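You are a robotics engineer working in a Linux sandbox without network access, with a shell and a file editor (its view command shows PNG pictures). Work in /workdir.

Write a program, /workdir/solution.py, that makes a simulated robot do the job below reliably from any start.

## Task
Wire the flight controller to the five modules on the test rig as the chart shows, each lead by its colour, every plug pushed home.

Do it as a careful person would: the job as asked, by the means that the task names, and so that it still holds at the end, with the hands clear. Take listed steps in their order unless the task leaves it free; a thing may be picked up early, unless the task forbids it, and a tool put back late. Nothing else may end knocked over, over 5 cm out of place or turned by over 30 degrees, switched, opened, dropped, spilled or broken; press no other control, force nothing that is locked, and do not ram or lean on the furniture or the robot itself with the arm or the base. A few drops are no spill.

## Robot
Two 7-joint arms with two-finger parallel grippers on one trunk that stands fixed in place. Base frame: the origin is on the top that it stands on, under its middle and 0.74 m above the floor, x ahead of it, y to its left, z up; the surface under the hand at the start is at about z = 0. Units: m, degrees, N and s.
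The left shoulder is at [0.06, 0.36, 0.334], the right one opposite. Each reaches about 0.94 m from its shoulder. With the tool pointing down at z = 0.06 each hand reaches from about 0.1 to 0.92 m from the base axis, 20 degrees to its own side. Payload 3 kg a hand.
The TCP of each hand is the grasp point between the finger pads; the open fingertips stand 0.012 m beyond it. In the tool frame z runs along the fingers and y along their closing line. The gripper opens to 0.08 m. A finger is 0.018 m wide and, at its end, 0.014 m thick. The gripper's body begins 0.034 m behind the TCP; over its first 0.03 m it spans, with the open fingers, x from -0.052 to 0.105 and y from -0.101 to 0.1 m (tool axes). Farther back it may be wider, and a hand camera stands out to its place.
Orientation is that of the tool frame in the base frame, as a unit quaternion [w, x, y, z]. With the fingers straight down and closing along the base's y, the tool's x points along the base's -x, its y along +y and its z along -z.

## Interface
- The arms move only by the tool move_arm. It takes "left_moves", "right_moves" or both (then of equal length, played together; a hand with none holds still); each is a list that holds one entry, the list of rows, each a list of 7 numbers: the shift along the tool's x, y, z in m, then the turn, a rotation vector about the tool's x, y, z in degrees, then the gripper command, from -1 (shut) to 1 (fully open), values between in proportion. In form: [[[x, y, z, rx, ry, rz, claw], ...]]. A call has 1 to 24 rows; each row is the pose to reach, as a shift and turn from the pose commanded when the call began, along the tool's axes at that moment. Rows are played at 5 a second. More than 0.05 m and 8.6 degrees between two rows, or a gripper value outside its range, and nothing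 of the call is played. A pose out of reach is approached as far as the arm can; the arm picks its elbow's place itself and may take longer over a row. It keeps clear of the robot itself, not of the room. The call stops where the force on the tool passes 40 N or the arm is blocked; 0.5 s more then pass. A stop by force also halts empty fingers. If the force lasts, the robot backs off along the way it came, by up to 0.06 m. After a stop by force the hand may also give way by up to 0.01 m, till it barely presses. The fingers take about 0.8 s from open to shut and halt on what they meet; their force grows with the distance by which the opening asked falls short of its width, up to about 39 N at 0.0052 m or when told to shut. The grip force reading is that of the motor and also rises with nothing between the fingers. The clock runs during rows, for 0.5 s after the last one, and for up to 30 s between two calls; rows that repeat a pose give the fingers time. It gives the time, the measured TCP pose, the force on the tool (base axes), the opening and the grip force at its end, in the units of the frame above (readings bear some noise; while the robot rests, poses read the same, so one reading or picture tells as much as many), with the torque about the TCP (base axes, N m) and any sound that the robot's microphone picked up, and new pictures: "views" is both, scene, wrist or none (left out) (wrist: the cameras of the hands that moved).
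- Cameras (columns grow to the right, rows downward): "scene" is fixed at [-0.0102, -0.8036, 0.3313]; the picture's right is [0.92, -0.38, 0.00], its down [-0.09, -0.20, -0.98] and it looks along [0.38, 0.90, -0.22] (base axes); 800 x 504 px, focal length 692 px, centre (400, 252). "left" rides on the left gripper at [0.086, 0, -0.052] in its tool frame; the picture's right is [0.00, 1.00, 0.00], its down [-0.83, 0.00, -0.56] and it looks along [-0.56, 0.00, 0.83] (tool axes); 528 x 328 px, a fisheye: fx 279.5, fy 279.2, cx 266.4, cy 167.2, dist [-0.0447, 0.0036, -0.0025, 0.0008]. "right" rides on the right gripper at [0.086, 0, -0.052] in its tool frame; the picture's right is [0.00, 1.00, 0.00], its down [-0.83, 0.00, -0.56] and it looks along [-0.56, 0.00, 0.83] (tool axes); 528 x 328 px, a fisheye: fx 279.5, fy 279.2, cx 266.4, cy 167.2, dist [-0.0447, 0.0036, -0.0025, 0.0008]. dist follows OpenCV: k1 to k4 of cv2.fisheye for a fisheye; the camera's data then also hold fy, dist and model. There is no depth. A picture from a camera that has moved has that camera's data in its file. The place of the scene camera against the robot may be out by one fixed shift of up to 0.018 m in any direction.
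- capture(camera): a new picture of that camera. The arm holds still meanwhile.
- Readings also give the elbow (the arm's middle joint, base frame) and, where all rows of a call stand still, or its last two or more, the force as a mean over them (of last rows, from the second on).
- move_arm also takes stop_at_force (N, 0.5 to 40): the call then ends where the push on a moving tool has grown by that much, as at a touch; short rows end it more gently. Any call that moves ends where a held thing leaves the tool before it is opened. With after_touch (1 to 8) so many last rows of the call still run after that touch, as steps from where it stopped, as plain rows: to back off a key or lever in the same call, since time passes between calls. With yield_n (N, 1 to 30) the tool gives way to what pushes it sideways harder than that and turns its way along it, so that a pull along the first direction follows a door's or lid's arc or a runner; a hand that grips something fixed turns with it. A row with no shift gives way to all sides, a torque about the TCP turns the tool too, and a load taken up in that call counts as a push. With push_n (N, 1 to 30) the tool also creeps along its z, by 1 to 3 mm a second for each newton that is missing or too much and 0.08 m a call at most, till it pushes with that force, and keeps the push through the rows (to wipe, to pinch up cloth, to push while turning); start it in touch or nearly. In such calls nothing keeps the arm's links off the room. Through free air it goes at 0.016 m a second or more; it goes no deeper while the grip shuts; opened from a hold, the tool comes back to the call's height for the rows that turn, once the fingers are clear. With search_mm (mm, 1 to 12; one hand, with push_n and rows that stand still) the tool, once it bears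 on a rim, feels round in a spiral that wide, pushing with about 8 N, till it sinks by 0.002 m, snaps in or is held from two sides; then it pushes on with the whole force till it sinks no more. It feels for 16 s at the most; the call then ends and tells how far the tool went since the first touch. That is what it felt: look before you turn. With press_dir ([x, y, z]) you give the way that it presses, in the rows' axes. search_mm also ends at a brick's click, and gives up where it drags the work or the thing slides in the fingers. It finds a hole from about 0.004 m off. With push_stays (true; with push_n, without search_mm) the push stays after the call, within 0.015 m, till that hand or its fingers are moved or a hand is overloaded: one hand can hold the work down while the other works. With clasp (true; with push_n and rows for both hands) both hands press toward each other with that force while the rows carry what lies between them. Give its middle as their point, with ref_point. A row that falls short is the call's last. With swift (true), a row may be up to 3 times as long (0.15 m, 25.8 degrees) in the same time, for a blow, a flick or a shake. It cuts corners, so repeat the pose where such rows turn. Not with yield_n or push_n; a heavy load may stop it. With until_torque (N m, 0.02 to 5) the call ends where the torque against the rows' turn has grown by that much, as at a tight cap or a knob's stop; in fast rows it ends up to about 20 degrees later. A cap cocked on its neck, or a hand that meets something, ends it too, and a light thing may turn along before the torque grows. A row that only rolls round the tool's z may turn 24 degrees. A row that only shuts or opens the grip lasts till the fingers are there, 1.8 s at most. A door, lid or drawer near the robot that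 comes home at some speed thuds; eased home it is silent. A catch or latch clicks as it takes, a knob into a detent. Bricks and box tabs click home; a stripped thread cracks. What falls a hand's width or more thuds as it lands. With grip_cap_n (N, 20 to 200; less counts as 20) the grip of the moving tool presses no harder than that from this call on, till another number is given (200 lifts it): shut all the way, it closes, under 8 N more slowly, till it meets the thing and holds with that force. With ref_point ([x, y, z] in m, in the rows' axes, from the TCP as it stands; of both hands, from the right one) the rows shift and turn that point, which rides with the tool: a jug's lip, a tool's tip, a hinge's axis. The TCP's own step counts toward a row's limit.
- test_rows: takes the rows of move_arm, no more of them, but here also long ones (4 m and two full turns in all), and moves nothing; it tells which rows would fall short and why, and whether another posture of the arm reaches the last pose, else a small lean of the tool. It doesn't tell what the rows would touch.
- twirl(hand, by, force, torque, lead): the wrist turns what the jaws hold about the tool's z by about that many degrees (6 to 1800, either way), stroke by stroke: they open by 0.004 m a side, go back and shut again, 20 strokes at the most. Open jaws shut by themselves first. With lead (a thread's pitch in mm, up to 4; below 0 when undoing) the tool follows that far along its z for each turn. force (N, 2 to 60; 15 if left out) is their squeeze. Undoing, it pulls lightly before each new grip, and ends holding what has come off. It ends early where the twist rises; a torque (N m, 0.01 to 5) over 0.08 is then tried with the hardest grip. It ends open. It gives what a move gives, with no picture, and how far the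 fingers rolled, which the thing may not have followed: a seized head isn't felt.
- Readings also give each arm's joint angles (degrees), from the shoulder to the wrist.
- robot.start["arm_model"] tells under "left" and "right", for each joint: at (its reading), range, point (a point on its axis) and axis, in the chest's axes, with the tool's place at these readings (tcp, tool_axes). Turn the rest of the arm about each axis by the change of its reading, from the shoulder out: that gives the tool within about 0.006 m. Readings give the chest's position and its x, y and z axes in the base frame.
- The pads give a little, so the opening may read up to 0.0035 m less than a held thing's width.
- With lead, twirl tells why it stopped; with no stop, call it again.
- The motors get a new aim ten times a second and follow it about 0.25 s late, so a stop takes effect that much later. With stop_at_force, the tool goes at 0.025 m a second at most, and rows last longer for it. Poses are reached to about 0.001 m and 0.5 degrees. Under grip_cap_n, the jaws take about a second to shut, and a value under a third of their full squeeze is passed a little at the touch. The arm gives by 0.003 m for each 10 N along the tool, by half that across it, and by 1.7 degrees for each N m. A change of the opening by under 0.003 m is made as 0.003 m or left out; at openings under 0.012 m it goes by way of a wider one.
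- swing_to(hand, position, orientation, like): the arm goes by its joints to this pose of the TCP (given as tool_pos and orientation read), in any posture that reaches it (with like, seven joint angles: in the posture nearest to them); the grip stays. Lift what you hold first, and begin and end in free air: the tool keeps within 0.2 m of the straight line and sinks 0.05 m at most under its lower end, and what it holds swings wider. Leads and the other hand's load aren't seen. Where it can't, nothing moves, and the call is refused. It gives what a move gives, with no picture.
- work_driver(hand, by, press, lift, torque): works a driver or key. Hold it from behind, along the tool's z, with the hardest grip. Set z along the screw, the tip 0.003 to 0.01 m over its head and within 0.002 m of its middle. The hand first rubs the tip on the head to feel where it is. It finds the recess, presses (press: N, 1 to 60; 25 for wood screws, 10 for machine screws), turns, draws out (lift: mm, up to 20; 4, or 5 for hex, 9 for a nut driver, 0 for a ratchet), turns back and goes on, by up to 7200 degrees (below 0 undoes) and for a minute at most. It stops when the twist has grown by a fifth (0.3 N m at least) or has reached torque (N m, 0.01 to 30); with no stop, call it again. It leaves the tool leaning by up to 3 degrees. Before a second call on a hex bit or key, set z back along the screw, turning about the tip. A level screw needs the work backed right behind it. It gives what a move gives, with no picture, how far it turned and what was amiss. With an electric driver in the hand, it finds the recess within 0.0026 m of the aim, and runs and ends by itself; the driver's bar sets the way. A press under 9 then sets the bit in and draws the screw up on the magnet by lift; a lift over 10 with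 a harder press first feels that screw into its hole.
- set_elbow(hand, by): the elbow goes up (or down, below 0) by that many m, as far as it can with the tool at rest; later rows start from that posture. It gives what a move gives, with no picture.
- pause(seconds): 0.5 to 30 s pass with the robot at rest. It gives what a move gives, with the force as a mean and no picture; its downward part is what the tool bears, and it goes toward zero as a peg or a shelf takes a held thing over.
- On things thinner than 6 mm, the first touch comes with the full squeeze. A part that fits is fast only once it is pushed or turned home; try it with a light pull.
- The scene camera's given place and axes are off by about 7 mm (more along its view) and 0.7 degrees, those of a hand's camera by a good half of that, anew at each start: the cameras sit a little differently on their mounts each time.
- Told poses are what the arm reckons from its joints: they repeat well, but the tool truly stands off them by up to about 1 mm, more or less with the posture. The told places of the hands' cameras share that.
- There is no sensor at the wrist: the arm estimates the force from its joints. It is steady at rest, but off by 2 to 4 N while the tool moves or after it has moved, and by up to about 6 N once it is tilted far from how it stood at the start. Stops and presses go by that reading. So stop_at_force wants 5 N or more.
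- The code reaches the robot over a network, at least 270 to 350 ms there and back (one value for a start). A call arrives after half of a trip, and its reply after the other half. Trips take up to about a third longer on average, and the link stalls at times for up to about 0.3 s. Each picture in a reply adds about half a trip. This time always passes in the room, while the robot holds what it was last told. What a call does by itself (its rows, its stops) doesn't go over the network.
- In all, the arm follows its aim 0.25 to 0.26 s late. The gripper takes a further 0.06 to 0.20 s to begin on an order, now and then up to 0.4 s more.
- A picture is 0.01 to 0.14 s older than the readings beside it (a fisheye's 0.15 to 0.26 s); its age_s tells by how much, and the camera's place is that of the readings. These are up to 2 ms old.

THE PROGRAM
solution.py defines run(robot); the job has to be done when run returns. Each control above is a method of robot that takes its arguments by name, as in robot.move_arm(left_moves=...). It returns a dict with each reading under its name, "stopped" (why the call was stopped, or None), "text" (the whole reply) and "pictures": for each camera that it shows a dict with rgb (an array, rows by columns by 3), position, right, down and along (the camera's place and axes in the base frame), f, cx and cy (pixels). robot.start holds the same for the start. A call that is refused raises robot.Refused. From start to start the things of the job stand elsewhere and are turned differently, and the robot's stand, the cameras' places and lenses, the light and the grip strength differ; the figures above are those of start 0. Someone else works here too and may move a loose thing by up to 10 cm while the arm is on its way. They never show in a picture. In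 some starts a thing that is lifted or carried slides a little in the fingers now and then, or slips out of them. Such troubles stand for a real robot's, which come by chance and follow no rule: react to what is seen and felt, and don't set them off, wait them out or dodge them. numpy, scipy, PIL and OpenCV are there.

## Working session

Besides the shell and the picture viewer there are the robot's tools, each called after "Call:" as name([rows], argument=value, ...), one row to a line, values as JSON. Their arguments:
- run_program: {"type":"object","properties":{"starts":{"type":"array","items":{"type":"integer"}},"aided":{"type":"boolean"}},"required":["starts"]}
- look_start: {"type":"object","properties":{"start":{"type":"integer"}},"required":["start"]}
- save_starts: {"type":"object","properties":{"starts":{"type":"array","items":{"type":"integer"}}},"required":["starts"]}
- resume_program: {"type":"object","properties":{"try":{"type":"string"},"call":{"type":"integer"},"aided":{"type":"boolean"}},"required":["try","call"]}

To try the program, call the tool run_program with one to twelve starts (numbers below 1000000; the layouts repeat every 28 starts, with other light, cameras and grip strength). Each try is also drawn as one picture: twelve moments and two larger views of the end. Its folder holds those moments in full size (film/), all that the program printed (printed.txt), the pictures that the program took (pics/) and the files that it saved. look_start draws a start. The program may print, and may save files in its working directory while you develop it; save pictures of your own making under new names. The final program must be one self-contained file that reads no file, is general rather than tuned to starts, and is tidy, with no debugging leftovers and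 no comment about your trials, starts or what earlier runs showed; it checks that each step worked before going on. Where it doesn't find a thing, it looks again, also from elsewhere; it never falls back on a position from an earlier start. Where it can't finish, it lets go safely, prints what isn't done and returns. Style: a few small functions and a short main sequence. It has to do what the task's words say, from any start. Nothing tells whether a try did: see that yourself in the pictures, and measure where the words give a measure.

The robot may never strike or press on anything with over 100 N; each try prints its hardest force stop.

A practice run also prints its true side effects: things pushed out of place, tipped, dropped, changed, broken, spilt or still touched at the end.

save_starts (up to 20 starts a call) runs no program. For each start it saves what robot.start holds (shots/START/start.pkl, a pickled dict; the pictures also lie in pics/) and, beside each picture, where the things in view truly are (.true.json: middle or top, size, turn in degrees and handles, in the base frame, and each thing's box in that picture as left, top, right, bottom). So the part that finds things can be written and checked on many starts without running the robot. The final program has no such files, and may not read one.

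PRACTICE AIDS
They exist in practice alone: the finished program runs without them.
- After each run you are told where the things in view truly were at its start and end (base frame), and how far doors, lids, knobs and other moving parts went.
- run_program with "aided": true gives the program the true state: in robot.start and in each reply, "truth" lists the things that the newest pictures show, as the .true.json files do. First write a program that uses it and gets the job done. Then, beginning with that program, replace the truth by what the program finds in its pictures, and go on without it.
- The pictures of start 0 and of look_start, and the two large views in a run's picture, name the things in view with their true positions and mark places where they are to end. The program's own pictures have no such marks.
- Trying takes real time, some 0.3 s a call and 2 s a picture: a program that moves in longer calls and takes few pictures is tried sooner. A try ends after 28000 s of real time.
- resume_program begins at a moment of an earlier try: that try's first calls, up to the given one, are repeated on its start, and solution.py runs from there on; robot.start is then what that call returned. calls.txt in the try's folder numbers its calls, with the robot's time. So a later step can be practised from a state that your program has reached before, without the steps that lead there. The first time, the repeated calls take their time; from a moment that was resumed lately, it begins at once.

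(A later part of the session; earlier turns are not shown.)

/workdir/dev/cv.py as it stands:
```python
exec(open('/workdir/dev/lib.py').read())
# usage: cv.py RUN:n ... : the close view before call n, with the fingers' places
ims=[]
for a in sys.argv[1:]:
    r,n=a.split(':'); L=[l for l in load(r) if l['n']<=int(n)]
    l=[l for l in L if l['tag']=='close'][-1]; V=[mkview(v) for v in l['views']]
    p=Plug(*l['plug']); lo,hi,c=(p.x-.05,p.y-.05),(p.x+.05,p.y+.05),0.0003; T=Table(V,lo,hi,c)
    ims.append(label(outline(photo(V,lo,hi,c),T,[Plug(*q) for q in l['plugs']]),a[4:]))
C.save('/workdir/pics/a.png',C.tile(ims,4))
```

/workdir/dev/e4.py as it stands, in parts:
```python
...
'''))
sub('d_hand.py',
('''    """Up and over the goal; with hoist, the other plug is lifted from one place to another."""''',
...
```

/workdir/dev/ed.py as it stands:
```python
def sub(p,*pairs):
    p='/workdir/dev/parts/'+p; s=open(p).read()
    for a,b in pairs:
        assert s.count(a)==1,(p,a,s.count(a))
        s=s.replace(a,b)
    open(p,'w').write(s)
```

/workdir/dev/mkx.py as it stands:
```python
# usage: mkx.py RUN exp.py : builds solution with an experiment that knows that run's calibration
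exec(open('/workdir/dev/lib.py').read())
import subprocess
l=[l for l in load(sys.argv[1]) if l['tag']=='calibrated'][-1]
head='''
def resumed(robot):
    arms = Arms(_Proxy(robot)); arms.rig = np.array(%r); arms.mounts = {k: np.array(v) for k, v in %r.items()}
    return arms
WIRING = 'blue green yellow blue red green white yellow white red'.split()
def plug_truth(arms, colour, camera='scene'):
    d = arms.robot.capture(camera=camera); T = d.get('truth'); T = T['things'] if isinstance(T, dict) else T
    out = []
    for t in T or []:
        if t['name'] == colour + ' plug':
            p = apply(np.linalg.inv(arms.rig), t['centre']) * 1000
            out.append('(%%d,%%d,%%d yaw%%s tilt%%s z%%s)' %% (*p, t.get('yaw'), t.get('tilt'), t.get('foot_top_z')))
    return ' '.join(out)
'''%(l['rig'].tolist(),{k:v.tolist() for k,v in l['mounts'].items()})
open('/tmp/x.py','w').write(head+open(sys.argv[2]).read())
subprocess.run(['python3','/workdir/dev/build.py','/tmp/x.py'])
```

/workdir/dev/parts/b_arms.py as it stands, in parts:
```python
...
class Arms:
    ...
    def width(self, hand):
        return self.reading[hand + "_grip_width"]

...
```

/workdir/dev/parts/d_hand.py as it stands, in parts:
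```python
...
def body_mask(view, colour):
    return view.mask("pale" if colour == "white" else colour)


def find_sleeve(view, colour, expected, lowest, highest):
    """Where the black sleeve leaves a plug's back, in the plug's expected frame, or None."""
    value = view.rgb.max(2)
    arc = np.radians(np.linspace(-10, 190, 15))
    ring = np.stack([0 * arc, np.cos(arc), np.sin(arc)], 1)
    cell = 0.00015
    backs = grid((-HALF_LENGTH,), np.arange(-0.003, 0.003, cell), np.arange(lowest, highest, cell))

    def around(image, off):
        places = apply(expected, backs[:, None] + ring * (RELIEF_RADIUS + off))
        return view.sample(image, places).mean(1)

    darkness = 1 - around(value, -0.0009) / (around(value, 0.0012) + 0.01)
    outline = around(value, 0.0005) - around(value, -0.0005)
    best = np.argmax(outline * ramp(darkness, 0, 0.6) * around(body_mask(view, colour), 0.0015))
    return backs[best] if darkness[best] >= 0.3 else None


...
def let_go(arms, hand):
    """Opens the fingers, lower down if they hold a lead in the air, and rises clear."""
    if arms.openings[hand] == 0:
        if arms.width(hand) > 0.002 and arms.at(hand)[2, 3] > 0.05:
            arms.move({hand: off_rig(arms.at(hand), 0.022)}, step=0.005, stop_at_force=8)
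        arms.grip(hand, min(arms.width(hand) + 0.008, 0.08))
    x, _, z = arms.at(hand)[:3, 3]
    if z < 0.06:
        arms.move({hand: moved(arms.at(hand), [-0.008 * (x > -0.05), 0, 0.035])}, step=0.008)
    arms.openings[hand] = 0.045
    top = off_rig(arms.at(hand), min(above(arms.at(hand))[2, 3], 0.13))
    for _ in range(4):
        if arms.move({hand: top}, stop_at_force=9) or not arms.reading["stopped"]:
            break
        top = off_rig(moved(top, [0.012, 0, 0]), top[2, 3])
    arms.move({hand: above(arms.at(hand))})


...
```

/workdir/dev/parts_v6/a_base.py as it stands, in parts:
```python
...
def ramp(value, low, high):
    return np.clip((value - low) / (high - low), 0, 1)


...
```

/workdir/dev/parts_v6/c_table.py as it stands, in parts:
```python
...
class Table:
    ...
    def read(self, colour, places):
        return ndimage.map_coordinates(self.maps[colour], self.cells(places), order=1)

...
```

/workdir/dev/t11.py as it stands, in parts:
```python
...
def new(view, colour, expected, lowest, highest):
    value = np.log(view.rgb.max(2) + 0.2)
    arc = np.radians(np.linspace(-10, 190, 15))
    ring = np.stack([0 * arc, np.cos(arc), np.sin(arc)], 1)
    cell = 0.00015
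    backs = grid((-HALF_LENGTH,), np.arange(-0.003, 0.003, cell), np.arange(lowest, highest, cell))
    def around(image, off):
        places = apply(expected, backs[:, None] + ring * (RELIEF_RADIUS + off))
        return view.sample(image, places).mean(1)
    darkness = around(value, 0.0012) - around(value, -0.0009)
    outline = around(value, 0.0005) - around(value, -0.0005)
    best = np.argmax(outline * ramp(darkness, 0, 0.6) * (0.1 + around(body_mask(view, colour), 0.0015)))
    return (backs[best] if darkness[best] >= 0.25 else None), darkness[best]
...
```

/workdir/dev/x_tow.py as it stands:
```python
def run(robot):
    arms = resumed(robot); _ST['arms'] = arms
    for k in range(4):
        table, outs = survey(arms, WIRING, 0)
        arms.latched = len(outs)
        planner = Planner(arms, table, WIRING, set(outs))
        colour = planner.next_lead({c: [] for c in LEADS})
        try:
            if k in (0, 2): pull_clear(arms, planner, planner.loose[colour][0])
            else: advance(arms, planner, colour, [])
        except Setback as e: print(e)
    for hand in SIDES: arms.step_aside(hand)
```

View /workdir/pics/a.png

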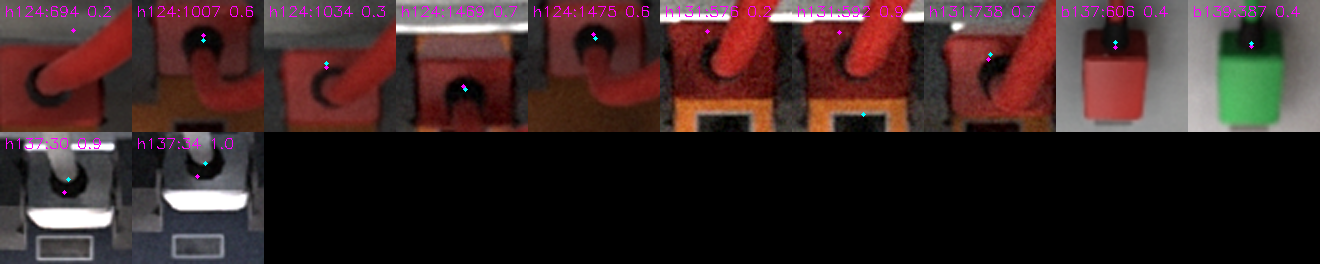

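```bash
cd /workdir && cat > /tmp/e.py <<'E'
exec(open('dev/ed.py').read())
sub('d_hand.py',
("    value = view.rgb.max(2)\n    arc","    value = np.log(view.rgb.max(2) + 0.2)\n    arc"),
("    darkness = 1 - around(value, -0.0009) / (around(value, 0.0012) + 0.01)\n","    darkness = around(value, 0.0012) - around(value, -0.0009)\n"),
("    best = np.argmax(outline * ramp(darkness, 0, 0.6) * around(body_mask(view, colour), 0.0015))\n",
"    on_body = around(body_mask(view, colour), 0.0015) + 0.1\n    best = np.argmax(outline * ramp(darkness, 0, 0.6) * on_body)\n"))
E
python3 /tmp/e.py && python3 dev/mkx.py 027_start137 dev/x_tow.py
```

```text
1348 lines
```

Call:
resume_program(try="027_start137", call=577)

```text
start 137: the program ran to its end; ended at 1996 s after 110 calls; force stops 0; side effects: none; picture: runs/029_start137/film.png
truly, at the start (base frame, m): yellow lead middle [0.237, -0.244, 0.004]; yellow plug middle [0.36, -0.209, 0.007], turned -97.0 degrees; yellow plug middle [0.335, -0.312, 0.007], turned -96.0 degrees; blue lead middle [0.204, 0.178, 0.003]; blue plug middle [0.328, 0.174, 0.007], turned -117.0 degrees; blue plug middle [0.281, 0.081, 0.007], turned -117.0 degrees; red lead middle [0.27, -0.076, 0.003]; red plug middle [0.36, 0.007, 0.007], turned -70.0 degrees; red plug middle [0.393, -0.088, 0.007], turned -77.0 degrees; green lead middle [0.26, -0.343, 0.003]; green plug middle [0.382, -0.365, 0.007], turned -124.0 degrees; green plug middle [0.322, -0.45, 0.007], turned -124.0 degrees; white lead middle [0.265, -0.087, 0.004]; white plug middle [0.398, -0.038, 0.007], turned -88.0 degrees; white plug middle [0.352, -0.15, 0.007], turned -89.0 degrees; wiring chart middle [0.669, -0.1, 0.133], turned -90.0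 degrees
truly, at the end (base frame, m): yellow lead middle [0.357, -0.114, 0.014]; yellow plug middle [0.452, 0.005, 0.036], turned -90.0 degrees; yellow plug middle [0.452, -0.235, 0.036], turned -90.0 degrees; blue lead middle [0.428, 0.269, 0.004]; blue plug middle [0.262, 0.34, 0.007], turned 56.0 degrees; blue plug middle [0.597, 0.34, 0.009], turned -62.0 degrees; red lead middle [0.429, -0.473, 0.004]; red plug middle [0.6, -0.543, 0.009], turned -111.0 degrees; red plug middle [0.261, -0.538, 0.007], turned 126.0 degrees; green lead middle [0.35, -0.013, 0.012]; green plug middle [0.452, 0.085, 0.036], turned -89.0 degrees; green plug middle [0.451, -0.115, 0.035], turned -90.0 degrees; white lead middle [0.346, -0.239, 0.014]; white plug middle [0.452, -0.155, 0.036], turned -90.0 degrees; white plug middle [0.452, -0.31, 0.036], turned -90.0 degrees
[69] the fingers did not close on the cord
```

```bash
cd /workdir && python3 dev/tl.py 029_start137 | cut -c1-400; grep -E 'pinched|close' runs/029_start137/notes.txt | cut -c1-150; python3 dev/cv.py 029_start137:9 029_start137:60 027_start137:740 027_start137:480
```

```text
5 .##..#.##. L0 p4.1
31 .##..#.##. L5 $8 w(-286,-11,75) R/-20/0 >-95,-35
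54 .##..#.##. L5 p0.0 => the fingers did not close on the c heard: thud
75 .##..#.##. L5 $0.1 w(-127,-41,12) L/12/0 6 b10.5 held(-0.6,0.15,-5.2) !f feel2.14 SNAP6/-15.1
  8 close plugs:(w(-188,-19,56 s1.37)) plug:w(-193,-16,54 s1.08)
 16 pinched width:0.0041 start:[-0.201 -0.0392 0.0143] end:[-0.241 -0.016 0.0176]
 34 close plugs:(w(-283,-6,86 s1.33)) plug:w(-286,-11,75 s0.81)
 57 close plugs:(w(-91,-36,3 s1.32)) plug:w(-93,-34,-0 s1.23)
 65 pinched width:0 start:[-0.121 -0.0379 0.0127] end:[-0.248 -0.0135 0.016]
 69 PRINT the fingers did not close on the cord
 78 close plugs:(w(-125,-43,17 s1.31)) plug:w(-127,-41,12 s1.22)
```

View /workdir/pics/a.png

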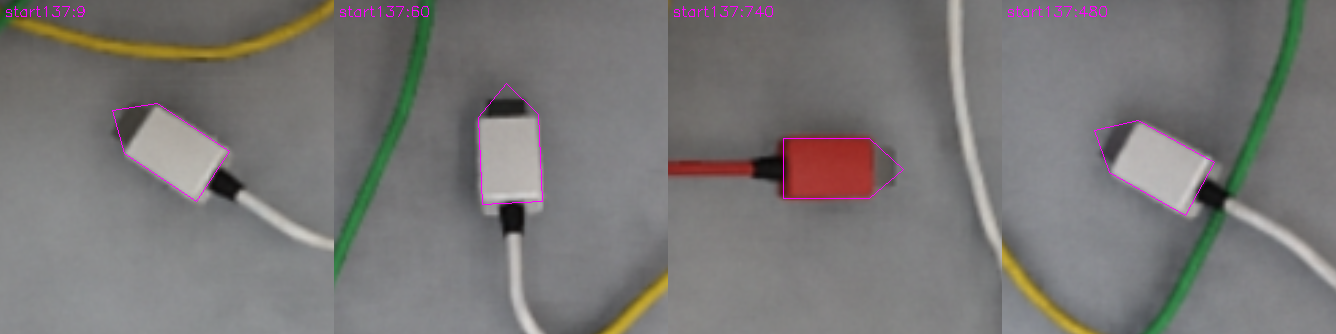

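```bash
cd /workdir && cat > /tmp/e.py <<'E'
exec(open('dev/ed.py').read())
sub('d_hand.py',("min(arms.width(hand) + 0.008, 0.08))","np.clip(arms.width(hand) + 0.008, 0.014, 0.08))"))
E
python3 /tmp/e.py && python3 dev/build.py && rm -rf dev/parts_v7 && cp -r dev/parts dev/parts_v7
```

```text
1323 lines
```

Call:
run_program(starts=[141,144,145,146,149,151,153,154,155,156,157,158])

```text
start 141: the program ran to its end; ended at 1602 s after 559 calls; force stops 0; side effects: none; picture: runs/030_start141/film.png
truly, at the start (base frame, m): yellow lead middle [0.24, -0.175, 0.003]; yellow plug middle [0.361, -0.147, 0.007], turned -101.0 degrees; yellow plug middle [0.34, -0.249, 0.007], turned -101.0 degrees; blue lead middle [0.271, 0.182, 0.004]; blue plug middle [0.393, 0.205, 0.007], turned -104.0 degrees; blue plug middle [0.368, 0.104, 0.007], turned -104.0 degrees; red lead middle [0.263, 0.107, 0.003]; red plug middle [0.372, 0.165, 0.007], turned -87.0 degrees; red plug middle [0.378, 0.061, 0.007], turned -87.0 degrees; green lead middle [0.261, -0.407, 0.003]; green plug middle [0.342, -0.313, 0.007], turned -66.0 degrees; green plug middle [0.385, -0.408, 0.007], turned -66.0 degrees; white lead middle [0.304, -0.128, 0.004]; white plug middle [0.419, -0.084, 0.007], turned -94.0 degrees; white plug middle [0.412, -0.188, 0.007], turned -94.0 degrees; wiring chart middle [0.67, -0.087, 0.133], turned -91.0 degrees
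truly, at the end (base frame, m): yellow lead middle [0.356, -0.065, 0.014]; yellow plug middle [0.452, 0.055, 0.036], turned -89.0 degrees; yellow plug middle [0.452, -0.185, 0.036], turned -91.0 degrees; blue lead middle [0.35, 0.112, 0.017]; blue plug middle [0.452, 0.22, 0.036], turned -89.0 degrees; blue plug middle [0.452, 0.015, 0.036], turned -90.0 degrees; red lead middle [0.373, -0.181, 0.022]; red plug middle [0.452, -0.025, 0.036], turned -89.0 degrees; red plug middle [0.452, -0.335, 0.036], turned -91.0 degrees; green lead middle [0.35, 0.037, 0.014]; green plug middle [0.452, 0.135, 0.036], turned -89.0 degrees; green plug middle [0.452, -0.065, 0.036], turned -90.0 degrees; white lead middle [0.345, -0.179, 0.014]; white plug middle [0.452, -0.105, 0.036], turned -90.0 degrees; white plug middle [0.452, -0.26, 0.036], turned -90.0 degrees
[559] All five leads are plugged in.
clock 1602.1 calls 559

start 144: the program ran to its end; ended at 1678 s after 576 calls; force stops 0; side effects: none; picture: runs/030_start144/film.png
truly, at the start (base frame, m): yellow lead middle [0.189, -0.147, 0.003]; yellow plug middle [0.312, -0.129, 0.007], turned -106.0 degrees; yellow plug middle [0.282, -0.23, 0.007], turned -108.0 degrees; blue lead middle [0.243, 0.237, 0.003]; blue plug middle [0.346, 0.305, 0.007], turned -81.0 degrees; blue plug middle [0.362, 0.202, 0.007], turned -81.0 degrees; red lead middle [0.228, 0.093, 0.003]; red plug middle [0.336, 0.153, 0.007], turned -86.0 degrees; red plug middle [0.343, 0.049, 0.007], turned -86.0 degrees; green lead middle [0.275, -0.272, 0.003]; green plug middle [0.397, -0.289, 0.007], turned -124.0 degrees; green plug middle [0.341, -0.377, 0.007], turned -123.0 degrees; white lead middle [0.288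, -0.096, 0.003]; white plug middle [0.361, -0.063, 0.007], turned -62.0 degrees; white plug middle [0.41, -0.154, 0.007], turned -62.0 degrees; wiring chart middle [0.667, -0.081, 0.133], turned -91.0 degrees
truly, at the end (base frame, m): yellow lead middle [0.355, -0.063, 0.016]; yellow plug middle [0.452, 0.055, 0.036], turned -89.0 degrees; yellow plug middle [0.452, -0.185, 0.036], turned -90.0 degrees; blue lead middle [0.35, 0.113, 0.017]; blue plug middle [0.452, 0.22, 0.036], turned -90.0 degrees; blue plug middle [0.452, 0.015, 0.036], turned -90.0 degrees; red lead middle [0.375, -0.175, 0.048]; red plug middle [0.452, -0.025, 0.036], turned -89.0 degrees; red plug middle [0.452, -0.335, 0.036], turned -90.0 degrees; green lead middle [0.35, 0.032, 0.015]; green plug middle [0.452, 0.135, 0.036], turned -90.0 degrees; green plug middle [0.452, -0.065, 0.036], turned -90.0 degrees; white lead middle [0.379, -0.155, 0.029]; white plug middle [0.452, -0.105, 0.036], turned -90.0 degrees; white plug middle [0.452, -0.26, 0.036], turned -90.0 degrees
[454] Trying again: the fingers did not close on the blue plug's sides.
[576] All five leads are plugged in.
clock 1678.0 calls 576

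start 145: the program ran to its end; ended at 1584 s after 564 calls; force stops 1, the hardest at 40 N; side effects: none; picture: runs/030_start145/film.png
truly, at the start (base frame, m): yellow lead middle [0.299, -0.241, 0.003]; yellow plug middle [0.388, -0.156, 0.007], turned -71.0 degrees; yellow plug middle [0.422, -0.254, 0.007], turned -71.0 degrees; blue lead middle [0.272, 0.217, 0.003]; blue plug middle [0.352, 0.31, 0.007], turned -66.0 degrees; blue plug middle [0.396, 0.216, 0.007], turned -66.0 degrees; red lead middle [0.212, 0.078, 0.003]; red plug middle [0.317, 0.143, 0.007], turned -83.0 degrees; red plug middle [0.329, 0.039, 0.007], turned -83.0 degrees; green lead middle [0.238, -0.438, 0.003]; green plug middle [0.324, -0.349, 0.007], turned -69.0 degrees; green plug middle [0.361, -0.446, 0.007], turned -69.0 degrees; white lead middle [0.302, -0.058, 0.003]; white plug middle [0.402, 0.015, 0.007], turned -78.0 degrees; white plug middle [0.423, -0.087, 0.007], turned -78.0 degrees; wiring chart middle [0.669, -0.05, 0.133], turned -90.0 degrees
truly, at the end (base frame, m): yellow lead middle [0.356, -0.065, 0.014]; yellow plug middle [0.452, 0.055, 0.036], turned -90.0 degrees; yellow plug middle [0.452, -0.185, 0.036], turned -91.0 degrees; blue lead middle [0.35, 0.113, 0.017]; blue plug middle [0.452, 0.22, 0.036], turned -90.0 degrees; blue plug middle [0.452, 0.015, 0.036], turned -90.0 degrees; red lead middle [0.374, -0.181, 0.023]; red plug middle [0.452, -0.025, 0.036], turned -89.0 degrees; red plug middle [0.452, -0.335, 0.036], turned -90.0 degrees; green lead middle [0.35, 0.036, 0.014]; green plug middle [0.452, 0.135, 0.036], turned -89.0 degrees; green plug middle [0.452, -0.065, 0.036], turned -90.0 degrees;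 white lead middle [0.345, -0.179, 0.014]; white plug middle [0.452, -0.105, 0.036], turned -90.0 degrees; white plug middle [0.452, -0.26, 0.036], turned -90.0 degrees
[564] All five leads are plugged in.
clock 1583.4 calls 564

start 146: the program ran to its end; ended at 1600 s after 561 calls; force stops 0; side effects: none; picture: runs/030_start146/film.png
truly, at the start (base frame, m): yellow lead middle [0.23, -0.224, 0.003]; yellow plug middle [0.329, -0.15, 0.007], turned -78.0 degrees; yellow plug middle [0.35, -0.252, 0.007], turned -78.0 degrees; blue lead middle [0.303, 0.29, 0.003]; blue plug middle [0.426, 0.304, 0.007], turned -109.0 degrees; blue plug middle [0.393, 0.205, 0.007], turned -109.0 degrees; red lead middle [0.234, 0.053, 0.004]; red plug middle [0.353, 0.086, 0.007], turned -99.0 degrees; red plug middle [0.336, -0.017, 0.007], turned -99.0 degrees; green lead middle [0.239, -0.442, 0.003]; green plug middle [0.319, -0.349, 0.007], turned -66.0 degrees; green plug middle [0.362, -0.443, 0.007], turned -66.0 degrees; white lead middle [0.309, -0.018, 0.003]; white plug middle [0.42, 0.036, 0.007], turned -89.0 degrees; white plug middle [0.423, -0.068, 0.007], turned -89.0 degrees; wiring chart middle [0.667, -0.038, 0.133], turned -90.0 degrees
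truly, at the end (base frame, m): yellow lead middle [0.356, -0.065, 0.014]; yellow plug middle [0.452, 0.055, 0.036], turned -90.0 degrees; yellow plug middle [0.452, -0.185, 0.036], turned -91.0 degrees; blue lead middle [0.35, 0.113, 0.017]; blue plug middle [0.452, 0.22, 0.036], turned -89.0 degrees; blue plug middle [0.452, 0.015, 0.036], turned -90.0 degrees; red lead middle [0.374, -0.181, 0.023]; red plug middle [0.452, -0.025, 0.036], turned -90.0 degrees; red plug middle [0.452, -0.335, 0.036], turned -91.0 degrees; green lead middle [0.35, 0.037, 0.014]; green plug middle [0.452, 0.135, 0.036], turned -90.0 degrees; green plug middle [0.452, -0.065, 0.036], turned -90.0 degrees; white lead middle [0.345, -0.179, 0.014]; white plug middle [0.452, -0.105, 0.036], turned -90.0 degrees; white plug middle [0.452, -0.26, 0.036], turned -91.0 degrees
[561] All five leads are plugged in.
clock 1599.8 calls 561

start 149: the program ran to its end; ended at 1775 s after 636 calls; force stops 0; side effects: none; picture: runs/030_start149/film.png
truly, at the start (base frame, m): yellow lead middle [0.227, -0.183, 0.003]; yellow plug middle [0.345, -0.147, 0.007], turned -98.0 degrees; yellow plug middle [0.331, -0.25, 0.007], turned -98.0 degrees; blue lead middle [0.191, 0.157, 0.003]; blue plug middle [0.298, 0.219, 0.007], turned -85.0 degrees; blue plug middle [0.308, 0.115, 0.007], turned -85.0 degrees; red lead middle [0.238, 0.021, 0.004]; red plug middle [0.348, 0.063, 0.007], turned -97.0 degrees; red plug middle [0.352, -0.038, 0.007], turned -95.0 degrees; green lead middle [0.294, -0.306, 0.003]; green plug middle [0.42, -0.305, 0.007], turned -116.0 degrees; green plug middle [0.374, -0.399, 0.007], turned -116.0 degrees; white lead middle [0.284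, 0.008, 0.003]; white plug middle [0.413, 0.042, 0.007], turned -97.0 degrees; white plug middle [0.373, -0.065, 0.007], turned -96.0 degrees; wiring chart middle [0.669, -0.05, 0.133], turned -90.0 degrees
truly, at the end (base frame, m): yellow lead middle [0.357, -0.064, 0.013]; yellow plug middle [0.452, 0.055, 0.036], turned -89.0 degrees; yellow plug middle [0.452, -0.185, 0.036], turned -90.0 degrees; blue lead middle [0.35, 0.116, 0.016]; blue plug middle [0.452, 0.22, 0.036], turned -89.0 degrees; blue plug middle [0.452, 0.015, 0.036], turned -90.0 degrees; red lead middle [0.374, -0.179, 0.021]; red plug middle [0.452, -0.025, 0.036], turned -89.0 degrees; red plug middle [0.452, -0.335, 0.036], turned -90.0 degrees; green lead middle [0.352, 0.021, 0.023]; green plug middle [0.452, 0.135, 0.036], turned 90.0 degrees; green plug middle [0.452, -0.065, 0.036], turned -90.0 degrees; white lead middle [0.345, -0.182, 0.013]; white plug middle [0.452, -0.105, 0.036], turned -90.0 degrees; white plug middle [0.452, -0.26, 0.036], turned -90.0 degrees
[76] Trying again: something was in the way of the fingers.
[456] Trying again: the red plug lies too near the rig.
[636] All five leads are plugged in.
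clock 1774.9 calls 636

start 151: the program ran to its end; ended at 1953 s after 697 calls; force stops 0; side effects: none; picture: runs/030_start151/film.png
truly, at the start (base frame, m): yellow lead middle [0.2, -0.188, 0.003]; yellow plug middle [0.312, -0.135, 0.007], turned -89.0 degrees; yellow plug middle [0.313, -0.239, 0.007], turned -89.0 degrees; blue lead middle [0.197, 0.108, 0.003]; blue plug middle [0.29, 0.19, 0.007], turned -73.0 degrees; blue plug middle [0.32, 0.09, 0.007], turned -73.0 degrees; red lead middle [0.261, 0.078, 0.004]; red plug middle [0.366, 0.143, 0.007], turned -82.0 degrees; red plug middle [0.38, 0.04, 0.007], turned -82.0 degrees; green lead middle [0.254, -0.45, 0.003]; green plug middle [0.322, -0.346, 0.007], turned -58.0 degrees; green plug middle [0.377, -0.434, 0.007], turned -58.0 degrees; white lead middle [0.281, -0.073, 0.003]; white plug middle [0.389, -0.03, 0.007], turned -85.0 degrees; white plug middle [0.397, -0.133, 0.007], turned -85.0 degrees; wiring chart middle [0.665, -0.051, 0.133], turned -91.0 degrees
truly, at the end (base frame, m): yellow lead middle [0.356, -0.067, 0.015]; yellow plug middle [0.452, 0.055, 0.036], turned -89.0 degrees; yellow plug middle [0.452, -0.185, 0.036], turned -90.0 degrees; blue lead middle [0.35, 0.115, 0.015]; blue plug middle [0.452, 0.22, 0.036], turned -90.0 degrees; blue plug middle [0.452, 0.015, 0.036], turned -90.0 degrees; red lead middle [0.373, -0.178, 0.025]; red plug middle [0.452, -0.025, 0.036], turned -90.0 degrees; red plug middle [0.452, -0.335, 0.036], turned -91.0 degrees; green lead middle [0.35, 0.034, 0.015]; green plug middle [0.452, 0.135, 0.036], turned -89.0 degrees; green plug middle [0.452, -0.065, 0.036], turned -90.0 degrees; white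 lead middle [0.375, -0.176, 0.033]; white plug middle [0.452, -0.105, 0.036], turned 91.0 degrees; white plug middle [0.452, -0.26, 0.036], turned -90.0 degrees
[421] Trying again: the blue plug sits at a bad angle in the fingers.
[579] Trying again: the red plug sits at a bad angle in the fingers.
[608] Trying again: the red plug sits at a bad angle in the fingers.
[697] All five leads are plugged in.
clock 1953.2 calls 697

start 153: the program ran to its end; ended at 1928 s after 670 calls; force stops 0; side effects: none; picture: runs/030_start153/film.png
truly, at the start (base frame, m): yellow lead middle [0.222, -0.196, 0.003]; yellow plug middle [0.329, -0.133, 0.007], turned -84.0 degrees; yellow plug middle [0.339, -0.237, 0.007], turned -84.0 degrees; blue lead middle [0.179, 0.183, 0.003]; blue plug middle [0.289, 0.239, 0.007], turned -87.0 degrees; blue plug middle [0.293, 0.136, 0.007], turned -91.0 degrees; red lead middle [0.216, 0.066, 0.004]; red plug middle [0.34, 0.087, 0.007], turned -106.0 degrees; red plug middle [0.31, -0.013, 0.008], turned -105.0 degrees; green lead middle [0.256, -0.328, 0.003]; green plug middle [0.367, -0.273, 0.007], turned -89.0 degrees; green plug middle [0.37, -0.377, 0.007], turned -89.0 degrees; white lead middle [0.301, -0.041, 0.003]; white plug middle [0.42, -0.007, 0.007], turned -99.0 degrees; white plug middle [0.404, -0.109, 0.007], turned -99.0 degrees; wiring chart middle [0.664, -0.09, 0.133], turned -90.0 degrees
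truly, at the end (base frame, m): yellow lead middle [0.366, -0.132, 0.016]; yellow plug middle [0.452, 0.005, 0.036], turned -89.0 degrees; yellow plug middle [0.449, -0.236, 0.035], turned -87.0 degrees; blue lead middle [0.35, 0.069, 0.015]; blue plug middle [0.452, 0.17, 0.036], turned -90.0 degrees; blue plug middle [0.452, -0.035, 0.036], turned -90.0 degrees; red lead middle [0.375, -0.23, 0.019]; red plug middle [0.452, -0.075, 0.036], turned -89.0 degrees; red plug middle [0.452, -0.385, 0.036], turned -90.0 degrees; green lead middle [0.35, -0.015, 0.014]; green plug middle [0.452, 0.085, 0.036], turned -89.0 degrees; green plug middle [0.452, -0.115, 0.036], turned -90.0 degrees; white lead middle [0.347, -0.231, 0.012]; white plug middle [0.451, -0.156, 0.036], turned -88.0 degrees; white plug middle [0.452, -0.31, 0.036], turned -90.0 degrees
[249] Trying again: the lead slipped out of the fingers.
[550] Trying again: the red plug lies too near the rig.
[572] Trying again: the fingers did not close on the cord.
[625] Trying again: the hand did not get to where the lead goes.
[670] All five leads are plugged in.
clock 1927.7 calls 670

start 154: the program ran to its end; ended at 2568 s after 951 calls; force stops 0; side effects: none; picture: runs/030_start154/film.png
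truly, at the start (base frame, m): yellow lead middle [0.218, -0.205, 0.003]; yellow plug middle [0.317, -0.129, 0.007], turned -77.0 degrees; yellow plug middle [0.339, -0.231, 0.007], turned -77.0 degrees; blue lead middle [0.233, 0.208, 0.004]; blue plug middle [0.314, 0.307, 0.007], turned -61.0 degrees; blue plug middle [0.35, 0.213, 0.007], turned -59.0 degrees; red lead middle [0.282, 0.114, 0.004]; red plug middle [0.395, 0.165, 0.007], turned -90.0 degrees; red plug middle [0.394, 0.06, 0.007], turned -91.0 degrees; green lead middle [0.261, -0.4, 0.003]; green plug middle [0.371, -0.343, 0.007], turned -87.0 degrees; green plug middle [0.376, -0.447, 0.007], turned -87.0 degrees; white lead middle [0.281, -0.064, 0.003]; white plug middle [0.388, -0.026, 0.007], turned -87.0 degrees; white plug middle [0.394, -0.13, 0.007], turned -87.0 degrees; wiring chart middle [0.669, -0.05, 0.133], turned -90.0 degrees
truly, at the end (base frame, m): yellow lead middle [0.356, -0.061, 0.015]; yellow plug middle [0.452, 0.055, 0.036], turned -90.0 degrees; yellow plug middle [0.452, -0.185, 0.036], turned -90.0 degrees; blue lead middle [0.428, 0.164, 0.021]; blue plug middle [0.452, 0.016, 0.036], turned -93.0 degrees; blue plug middle [0.452, 0.22, 0.036], turned -89.0 degrees; red lead middle [0.378, -0.036, 0.022]; red plug middle [0.452, -0.025, 0.036], turned 90.0 degrees; red plug middle [0.454, -0.105, 0.009], turned 7.0 degrees; green lead middle [0.35, 0.032, 0.015]; green plug middle [0.452, 0.135, 0.036], turned -89.0 degrees; green plug middle [0.452, -0.065, 0.036], turned -89.0 degrees; white lead middle [0.346, -0.172, 0.016]; white plug middle [0.452, -0.105, 0.036], turned -90.0 degrees; white plug middle [0.452, -0.26, 0.036], turned -90.0 degrees
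[106] Trying again: something was in the way of the fingers.
[123] Trying again: something was in the way of the fingers.
[261] Trying again: the red lead offers no hold.
[270] Trying again: the red lead offers no hold.
[279] Trying again: the red lead offers no hold.
[288] Trying again: the red lead offers no hold.
[297] Trying again: the red lead offers no hold.
[306] Trying again: the red lead offers no hold.
[371] Trying again: the fingers did not close on the cord.
[392] Trying again: the fingers did not close on the cord.
[411] Trying again: something was in the way of the fingers.
[432] Trying again: the fingers did not close on the cord.
[461] Trying again: the blue plug sits at a bad angle in the fingers.
[498] Trying again: the red lead offers no hold.
[507] Trying again: the red lead offers no hold.
[516] Trying again: the red lead offers no hold.
[525] Trying again: the red lead offers no hold.
[534] Trying again: the red lead offers no hold.
[543] Trying again: the red lead offers no hold.
[572] Trying again: the blue plug sits at a bad angle in the fingers.
[919] Trying again: the fingers did not close on the red plug's sides.
[943] Trying again: the fingers did not close on the red plug's sides.
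[951] Not plugged in: POWER.
clock 2568.1 calls 951

start 155: the program ran to its end; ended at 1595 s after 564 calls; force stops 0; side effects: none; picture: runs/030_start155/film.png
truly, at the start (base frame, m): yellow lead middle [0.263, -0.18, 0.003]; yellow plug middle [0.386, -0.194, 0.007], turned -122.0 degrees; yellow plug middle [0.332, -0.283, 0.007], turned -122.0 degrees; blue lead middle [0.254, 0.324, 0.003]; blue plug middle [0.375, 0.352, 0.007], turned -102.0 degrees; blue plug middle [0.354, 0.25, 0.007], turned -102.0 degrees; red lead middle [0.25, 0.141, 0.004]; red plug middle [0.363, 0.188, 0.007], turned -92.0 degrees; red plug middle [0.362, 0.079, 0.007], turned -97.0 degrees; green lead middle [0.287, -0.372, 0.003]; green plug middle [0.404, -0.331, 0.007], turned -95.0 degrees; green plug middle [0.394, -0.434, 0.007], turned -95.0 degrees; white lead middle [0.312, 0.057, 0.003]; white plug middle [0.425, 0.111, 0.007], turned -91.0 degrees; white plug middle [0.423, 0.007, 0.007], turned -89.0 degrees; wiring chart middle [0.669, -0.05, 0.133], turned -90.0 degrees
truly, at the end (base frame, m): yellow lead middle [0.356, -0.064, 0.014]; yellow plug middle [0.452, 0.055, 0.036], turned -90.0 degrees; yellow plug middle [0.452, -0.185, 0.036], turned -91.0 degrees; blue lead middle [0.35, 0.113, 0.017]; blue plug middle [0.452, 0.22, 0.036], turned -90.0 degrees; blue plug middle [0.452, 0.015, 0.036], turned -90.0 degrees; red lead middle [0.374, -0.181, 0.022]; red plug middle [0.452, -0.025, 0.036], turned -90.0 degrees; red plug middle [0.452, -0.335, 0.036], turned -91.0 degrees; green lead middle [0.35, 0.037, 0.014]; green plug middle [0.452, 0.135, 0.036], turned -89.0 degrees; green plug middle [0.452, -0.065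, 0.036], turned -90.0 degrees; white lead middle [0.345, -0.179, 0.014]; white plug middle [0.452, -0.105, 0.036], turned -90.0 degrees; white plug middle [0.452, -0.26, 0.036], turned -90.0 degrees
[564] All five leads are plugged in.
clock 1594.9 calls 564

start 156: the program ran to its end; ended at 1737 s after 617 calls; force stops 0; side effects: none; picture: runs/030_start156/film.png
truly, at the start (base frame, m): yellow lead middle [0.264, -0.345, 0.003]; yellow plug middle [0.361, -0.269, 0.007], turned -77.0 degrees; yellow plug middle [0.385, -0.37, 0.007], turned -77.0 degrees; blue lead middle [0.279, 0.2, 0.003]; blue plug middle [0.398, 0.233, 0.007], turned -99.0 degrees; blue plug middle [0.381, 0.131, 0.007], turned -99.0 degrees; red lead middle [0.278, -0.013, 0.003]; red plug middle [0.362, 0.078, 0.007], turned -67.0 degrees; red plug middle [0.402, -0.018, 0.007], turned -67.0 degrees; green lead middle [0.249, -0.489, 0.003]; green plug middle [0.366, -0.447, 0.007], turned -95.0 degrees; green plug middle [0.357, -0.55, 0.007], turned -95.0 degrees; white lead middle [0.258, -0.187, 0.003]; white plug middle [0.359, -0.116, 0.007], turned -80.0 degrees; white plug middle [0.378, -0.218, 0.007], turned -80.0 degrees; wiring chart middle [0.664, -0.13, 0.133], turned -89.0 degrees
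truly, at the end (base frame, m): yellow lead middle [0.355, -0.168, 0.013]; yellow plug middle [0.451, -0.046, 0.036], turned -86.0 degrees; yellow plug middle [0.452, -0.285, 0.036], turned -91.0 degrees; blue lead middle [0.35, 0.013, 0.017]; blue plug middle [0.452, 0.12, 0.036], turned -90.0 degrees; blue plug middle [0.452, -0.085, 0.036], turned -90.0 degrees; red lead middle [0.372, -0.277, 0.021]; red plug middle [0.452, -0.126, 0.036], turned -88.0 degrees; red plug middle [0.451, -0.434, 0.036], turned -94.0 degrees; green lead middle [0.35, -0.065, 0.014]; green plug middle [0.452, 0.035, 0.036], turned -89.0 degrees; green plug middle [0.452, -0.165, 0.036], turned -90.0 degrees; white lead middle [0.347, -0.284, 0.013]; white plug middle [0.452, -0.205, 0.036], turned -90.0 degrees; white plug middle [0.452, -0.36, 0.036], turned -90.0 degrees
[364] Trying again: the white plug is no longer where it was.
[386] Trying again: the fingers did not close on the cord.
[617] All five leads are plugged in.
clock 1737.3 calls 617

start 157: the program ran to its end; ended at 1855 s after 615 calls; force stops 0; side effects: none; picture: runs/030_start157/film.png
truly, at the start (base frame, m): yellow lead middle [0.199, -0.202, 0.005]; yellow plug middle [0.294, -0.129, 0.007], turned -75.0 degrees; yellow plug middle [0.325, -0.239, 0.007], turned -91.0 degrees; blue lead middle [0.164, 0.106, 0.004]; blue plug middle [0.256, 0.187, 0.007], turned -73.0 degrees; blue plug middle [0.287, 0.088, 0.008], turned -74.0 degrees; red lead middle [0.253, 0.102, 0.009]; red plug middle [0.362, 0.136, 0.007], turned -113.0 degrees; red plug middle [0.322, 0.04, 0.007], turned -113.0 degrees; green lead middle [0.242, -0.204, 0.004]; green plug middle [0.364, -0.185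, 0.007], turned -103.0 degrees; green plug middle [0.335, -0.286, 0.007], turned -103.0 degrees; white lead middle [0.299, -0.028, 0.003]; white plug middle [0.413, 0.023, 0.007], turned -92.0 degrees; white plug middle [0.409, -0.08, 0.007], turned -92.0 degrees; wiring chart middle [0.669, -0.05, 0.133], turned -90.0 degrees
truly, at the end (base frame, m): yellow lead middle [0.356, -0.065, 0.013]; yellow plug middle [0.452, 0.055, 0.036], turned -89.0 degrees; yellow plug middle [0.452, -0.185, 0.036], turned -91.0 degrees; blue lead middle [0.35, 0.112, 0.017]; blue plug middle [0.452, 0.22, 0.036], turned -89.0 degrees; blue plug middle [0.452, 0.015, 0.036], turned -90.0 degrees; red lead middle [0.383, -0.187, 0.029]; red plug middle [0.452, -0.025, 0.036], turned -90.0 degrees; red plug middle [0.452, -0.335, 0.036], turned -91.0 degrees; green lead middle [0.35, 0.035, 0.014]; green plug middle [0.452, 0.135, 0.036], turned -89.0 degrees; green plug middle [0.452, -0.065, 0.036], turned -91.0 degrees; white lead middle [0.345, -0.182, 0.014]; white plug middle [0.452, -0.105, 0.036], turned -90.0 degrees; white plug middle [0.452, -0.26, 0.036], turned -90.0 degrees
[293] Trying again: the green plug sits at a bad angle in the fingers.
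[615] All five leads are plugged in.
clock 1854.8 calls 615

start 158: the program ran to its end; ended at 1985 s after 724 calls; force stops 0; side effects: none; picture: runs/030_start158/film.png
truly, at the start (base frame, m): yellow lead middle [0.204, -0.163, 0.003]; yellow plug middle [0.299, -0.084, 0.007], turned -75.0 degrees; yellow plug middle [0.326, -0.185, 0.007], turned -75.0 degrees; blue lead middle [0.215, 0.044, 0.003]; blue plug middle [0.292, 0.141, 0.007], turned -63.0 degrees; blue plug middle [0.339, 0.048, 0.007], turned -63.0 degrees; red lead middle [0.288, 0.021, 0.004]; red plug middle [0.373, 0.11, 0.007], turned -68.0 degrees; red plug middle [0.412, 0.013, 0.007], turned -68.0 degrees; green lead middle [0.301, -0.461, 0.003]; green plug middle [0.377, -0.364, 0.007], turned -63.0 degrees; green plug middle [0.425, -0.456, 0.007], turned -63.0 degrees; white lead middle [0.296, -0.168, 0.004]; white plug middle [0.411, -0.123, 0.007], turned -93.0 degrees; white plug middle [0.405, -0.227, 0.007], turned -94.0 degrees; wiring chart middle [0.669, -0.1, 0.133], turned -90.0 degrees
truly, at the end (base frame, m): yellow lead middle [0.356, -0.117, 0.014]; yellow plug middle [0.452, 0.005, 0.036], turned -90.0 degrees; yellow plug middle [0.452, -0.235, 0.036], turned -91.0 degrees; blue lead middle [0.35, 0.062, 0.018]; blue plug middle [0.452, 0.17, 0.036], turned -90.0 degrees; blue plug middle [0.452, -0.035, 0.036], turned -91.0 degrees; red lead middle [0.374, -0.229, 0.021]; red plug middle [0.452, -0.075, 0.036], turned -89.0 degrees; red plug middle [0.452, -0.385, 0.036], turned -90.0 degrees; green lead middle [0.35, -0.012, 0.014]; green plug middle [0.452, 0.085, 0.036], turned -89.0 degrees; green plug middle [0.452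, -0.115, 0.036], turned -91.0 degrees; white lead middle [0.353, -0.255, 0.015]; white plug middle [0.452, -0.155, 0.036], turned -90.0 degrees; white plug middle [0.452, -0.31, 0.036], turned -89.0 degrees
[377] Trying again: the fingers did not close on the green plug's sides.
[401] Trying again: the fingers did not close on the green plug's sides.
[532] Trying again: the fingers did not close on the blue plug's sides.
[627] Trying again: the red plug lies too near the rig.
[651] Trying again: the fingers did not close on the red plug's sides.
[724] All five leads are plugged in.
clock 1984.4 calls 724
```

```bash
cd /workdir && python3 dev/tl.py 030_start153 150 | cut -c1-260; grep survey runs/030_start153/notes.txt | cut -c1-90 | tail -12; grep -h heard runs/030_start153/notes.txt | cut -c1-150
```

```text
35 .......... L0 $1.1 b(-175,339,3) R/-10/0 >130,-440 ^-170,-410
65 .......... L0 $6.1 r(-124,187,-16) R/4/0 >130,-510 ^-170,-480
95 .......... L0 $0.9 w(-61,-9,-5) L/4/0 >130,440 ^-170,410
125 .......... L0 $3 g(-99,-173,0) R/-20/0 >130,-560 ^-170,-530
155 .......... L0 $0.5 y(-127,-137,6) L/12/0 7 ^-140,105 SNAP6/-10
197 .......#.. L1 $0.7 y(-138,117,65) R/12/0 2 b-1.05 SNAP6/-15.3
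233 ..#....#.. L2 $0.4 g(133,-562,-23) R/12/0 1 ^-95,-35 b3 heard: thud [246>127,-559,120 short0 F0,0,0] => the lead slipped out of the finger
255 ..#....#.. L2 $2.3 g(136,-574,-34) R/22/0 1 ^-95,-35 b3.45 SNAP6/-10.3
298 .##....#.. L3 $1.1 g(-95,-38,-59) L/12/12 5 SNAP6/-7.8
333 .##..#.#.. L4 $2 w(134,441,25) L/22/0 8 ^-95,-35 b2.85 held(0.15,-2.4,0.6) !f feel2.52 SNAP8/-21.3
381 .##..#.##. L5
386 .##..#.##. L5 $1.9 w(-94,21,63) L/12/-25 6 b? crowd[0.18 0.2] e0.015 held(0.45,7.65,-11.2) SNAP2/-6.1
419 .##..####. L6 $0.9 b(134,-441,-24) R/25/0 0 ^-215,65 b2.4 held(0.6,-0.6,-7) !f feel1.89 SNAP6/-13.4
465 ###..####. L7 $0.9 b(-215,54,-81) L/12/0 3 b-1.5 SNAP5/-7.8
499 ####.####. L8 $4.7 r(133,-511,-25) R/12/0 4 ^-95,-165 b2.1 SNAP6/-12.2
542 #########. L9 $7.5 r(-102,-216,-47) R/0/0 9 b10.5 => the red plug lies too near the rig
556 #########. L9 $none p0.0 => the fingers did not close on the c
578 #########. L9 p2.4 heard: thud
605 #########. L9 $3.2 r(-82,-134,-36) R/0/12 9 b10.3 crowd[0.16 0] !f [618>-55,-285,75 short112 F2,2,-3] !f [620>-98,-405,75 short225 F4,7,-4] !f [621>-72,-181,22 short11 F0,4,1] => the hand did not get to where the 
631 #########. L9 $10.8 r(-60,-189,-39) R/12/25 9 b12 crowd[0 0.1] SNAP6/-13.2
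668 ########## L10 => All five leads are plugged in.
333 survey outs:(None 27 27.5 None None 29 None 29 None None) latched:4 J:19 -4 -6 132 6 8
381 survey outs:(None 26.5 28 None None 29 None 29 27 None) latched:5 J:16 -4 -3 132 6 81 
386 survey outs:(None 31 31.5 None None 32 None 33 29.5 None) latched:5 J:-13 -30 24 155 1
419 survey outs:(None 26.5 27.5 None None 28.5 28.5 29.5 27 None) latched:6 J:16 -4 -3 132
465 survey outs:(26.5 27 27.5 None None 29 28.5 29.5 27 None) latched:7 J:14 -4 -1 132 6 8
499 survey outs:(27 26.5 27 27 None 28.5 28 29 27 None) latched:8 J:18 -4 -5 132 6 81 10 |
542 survey outs:(27 26.5 27.5 27.5 27 29 28 29 27.5 None) latched:9 J:14 -4 -1 132 6 81 10
556 survey outs:(28.5 30.5 31.5 30.5 31.5 32.5 31 33.5 29.5 None) latched:9 J:-13 -30 24 1
578 survey outs:(28 27 29 29 28.5 28.5 28.5 31 27.5 None) latched:9 J:39 -15 -18 137 5 83 
605 survey outs:(26.5 26.5 27.5 27 27 28.5 28 29.5 27.5 None) latched:9 J:16 -3 -3 131 6 8
631 survey outs:(28.5 31 32 31 31.5 32 29.5 35 29 None) latched:9 J:-8 -29 19 155 12 68 1 
668 survey outs:(26.5 26.5 28 27.5 27 29 28 32 27.5 29) latched:10 J:16 -4 -3 132 6 81 11 
246    ! move_arm stopped in row 2 (right hand): the held thing left the tool; the commanded pose is now the measured one ['heard: thud']
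600    ! move_arm  ['heard: thud']
```

```bash
cd /workdir && python3 dev/tl.py 030_start154 0 | cut -c1-200
```

```text
35 .......... L0 $1.8 b(-114,263,30) L/-20/0 >130,440 ^-170,410
65 .......... L0 $1.3 g(-96,-293,3) R/-20/0 >130,-440 ^-170,-410
95 .......... L0 $5 r(-87,227,-35) R/4/0 >130,-510 ^-170,-480 crowd[0 0.31] !f [103>-90,229,17 short8 F0,1,0] => something was in the way of the fi
112 .......... L0 $5.8 r(-114,223,-79) L/-10/0 >130,510 ^-170,480 crowd[0.75 0] !f [120>-115,223,18 short9 F0,0,1] => something was in the way of the fi
129 .......... L0 p2.2
156 .......... L0 $0.9 w(-71,-79,4) L/4/0 >130,510 ^-170,480
186 .......... L0 $1.5 y(-150,-82,11) R/-10/0 >130,-510 ^-170,-480
216 .......... L0 $3.2 r(-132,115,-39) R/12/12 4 ^-95,-165 crowd[0 0.05] SNAP6/-12.3
258 ....#..... L1 $none => the red lead offers no hold.
267 ....#..... L1 $none => the red lead offers no hold.
276 ....#..... L1 => the red lead offers no hold.
285 ....#..... L1 $none => the red lead offers no hold.
294 ....#..... L1 $none => the red lead offers no hold.
303 ....#..... L1 => the red lead offers no hold.
312 ....#..... L1 $11.3 b(-120,-206,-114) L/12/0 3 ^-110,271 b2.4 nohole SNAP6/-14.1
356 ...##..... L2 $none p0.0 => the fingers did not close on the c
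377 ...##..... L2 $none p0.0 => the fingers did not close on the c
398 ...##..... L2 !f [408>-92,236,12 short4 F0,-2,1] => something was in the way of the fi
417 ...##..... L2 $none p0.0 => the fingers did not close on the c
438 ...##..... L2 $1.2 b(-133,252,109) R/25/0 0 held(-1.2,0.3,7.8) => the blue plug sits at a bad angle 
467 ...##..... L2 p2.8
495 ...##..... L2 $none => the red lead offers no hold.
504 ...##..... L2 $none => the red lead offers no hold.
513 ...##..... L2 => the red lead offers no hold.
522 ...##..... L2 $none => the red lead offers no hold.
531 ...##..... L2 $none => the red lead offers no hold.
540 ...##..... L2 => the red lead offers no hold.
549 ...##..... L2 $1.2 b(-244,162,95) R/25/0 0 b3.45 held(-0.9,-2.1,5.6) => the blue plug sits at a bad angle 
578 ...##..... L2 $none p2.5 heard: thud
605 ...##..... L2 p2.2
632 ...##..... L2 $0 b(-100,136,3) R/25/0 0 SNAP7/-15.8
668 #..##..... L3 $0.3 y(132,-512,-27) R/12/0 2 ^-110,-135 b2.1 SNAP6/-8.5
710 #.###..... L4 $0.6 y(-102,-132,-50) L/12/0 7 nohole SNAP7/-13.7
748 #.###..#.. L5 $0.7 g(133,-440,-25) R/12/0 1 ^-215,-15 b2.1 SNAP7/-15.2
792 #####..#.. L6 $0.9 g(-218,-19,-82) L/12/0 5 b3.3 held(-1.2,-3.6,6.4) nohole SNAP5/-8.1
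828 ######.#.. L7 $1.5 w(137,513,39) L/22/0 8 ^-200,25 b1.95 SNAP6/-11.1
871 ######.##. L8 $2 w(-176,18,88) R/0/0 6 crowd[0 0.4] SNAP5/-11.4
906 #########. L9 $10.9 r(-43,18,177) L/14/-180 >-95,-245 g0.0 => the fingers did not close on the r
925 #########. L9
930 #########. L9 $12.5 r(-38,22,180) L/25/-180 >-95,-245 g0.0 => the fingers did not close on the r
949 #########. L9 => Not plugged in: POWER.
```

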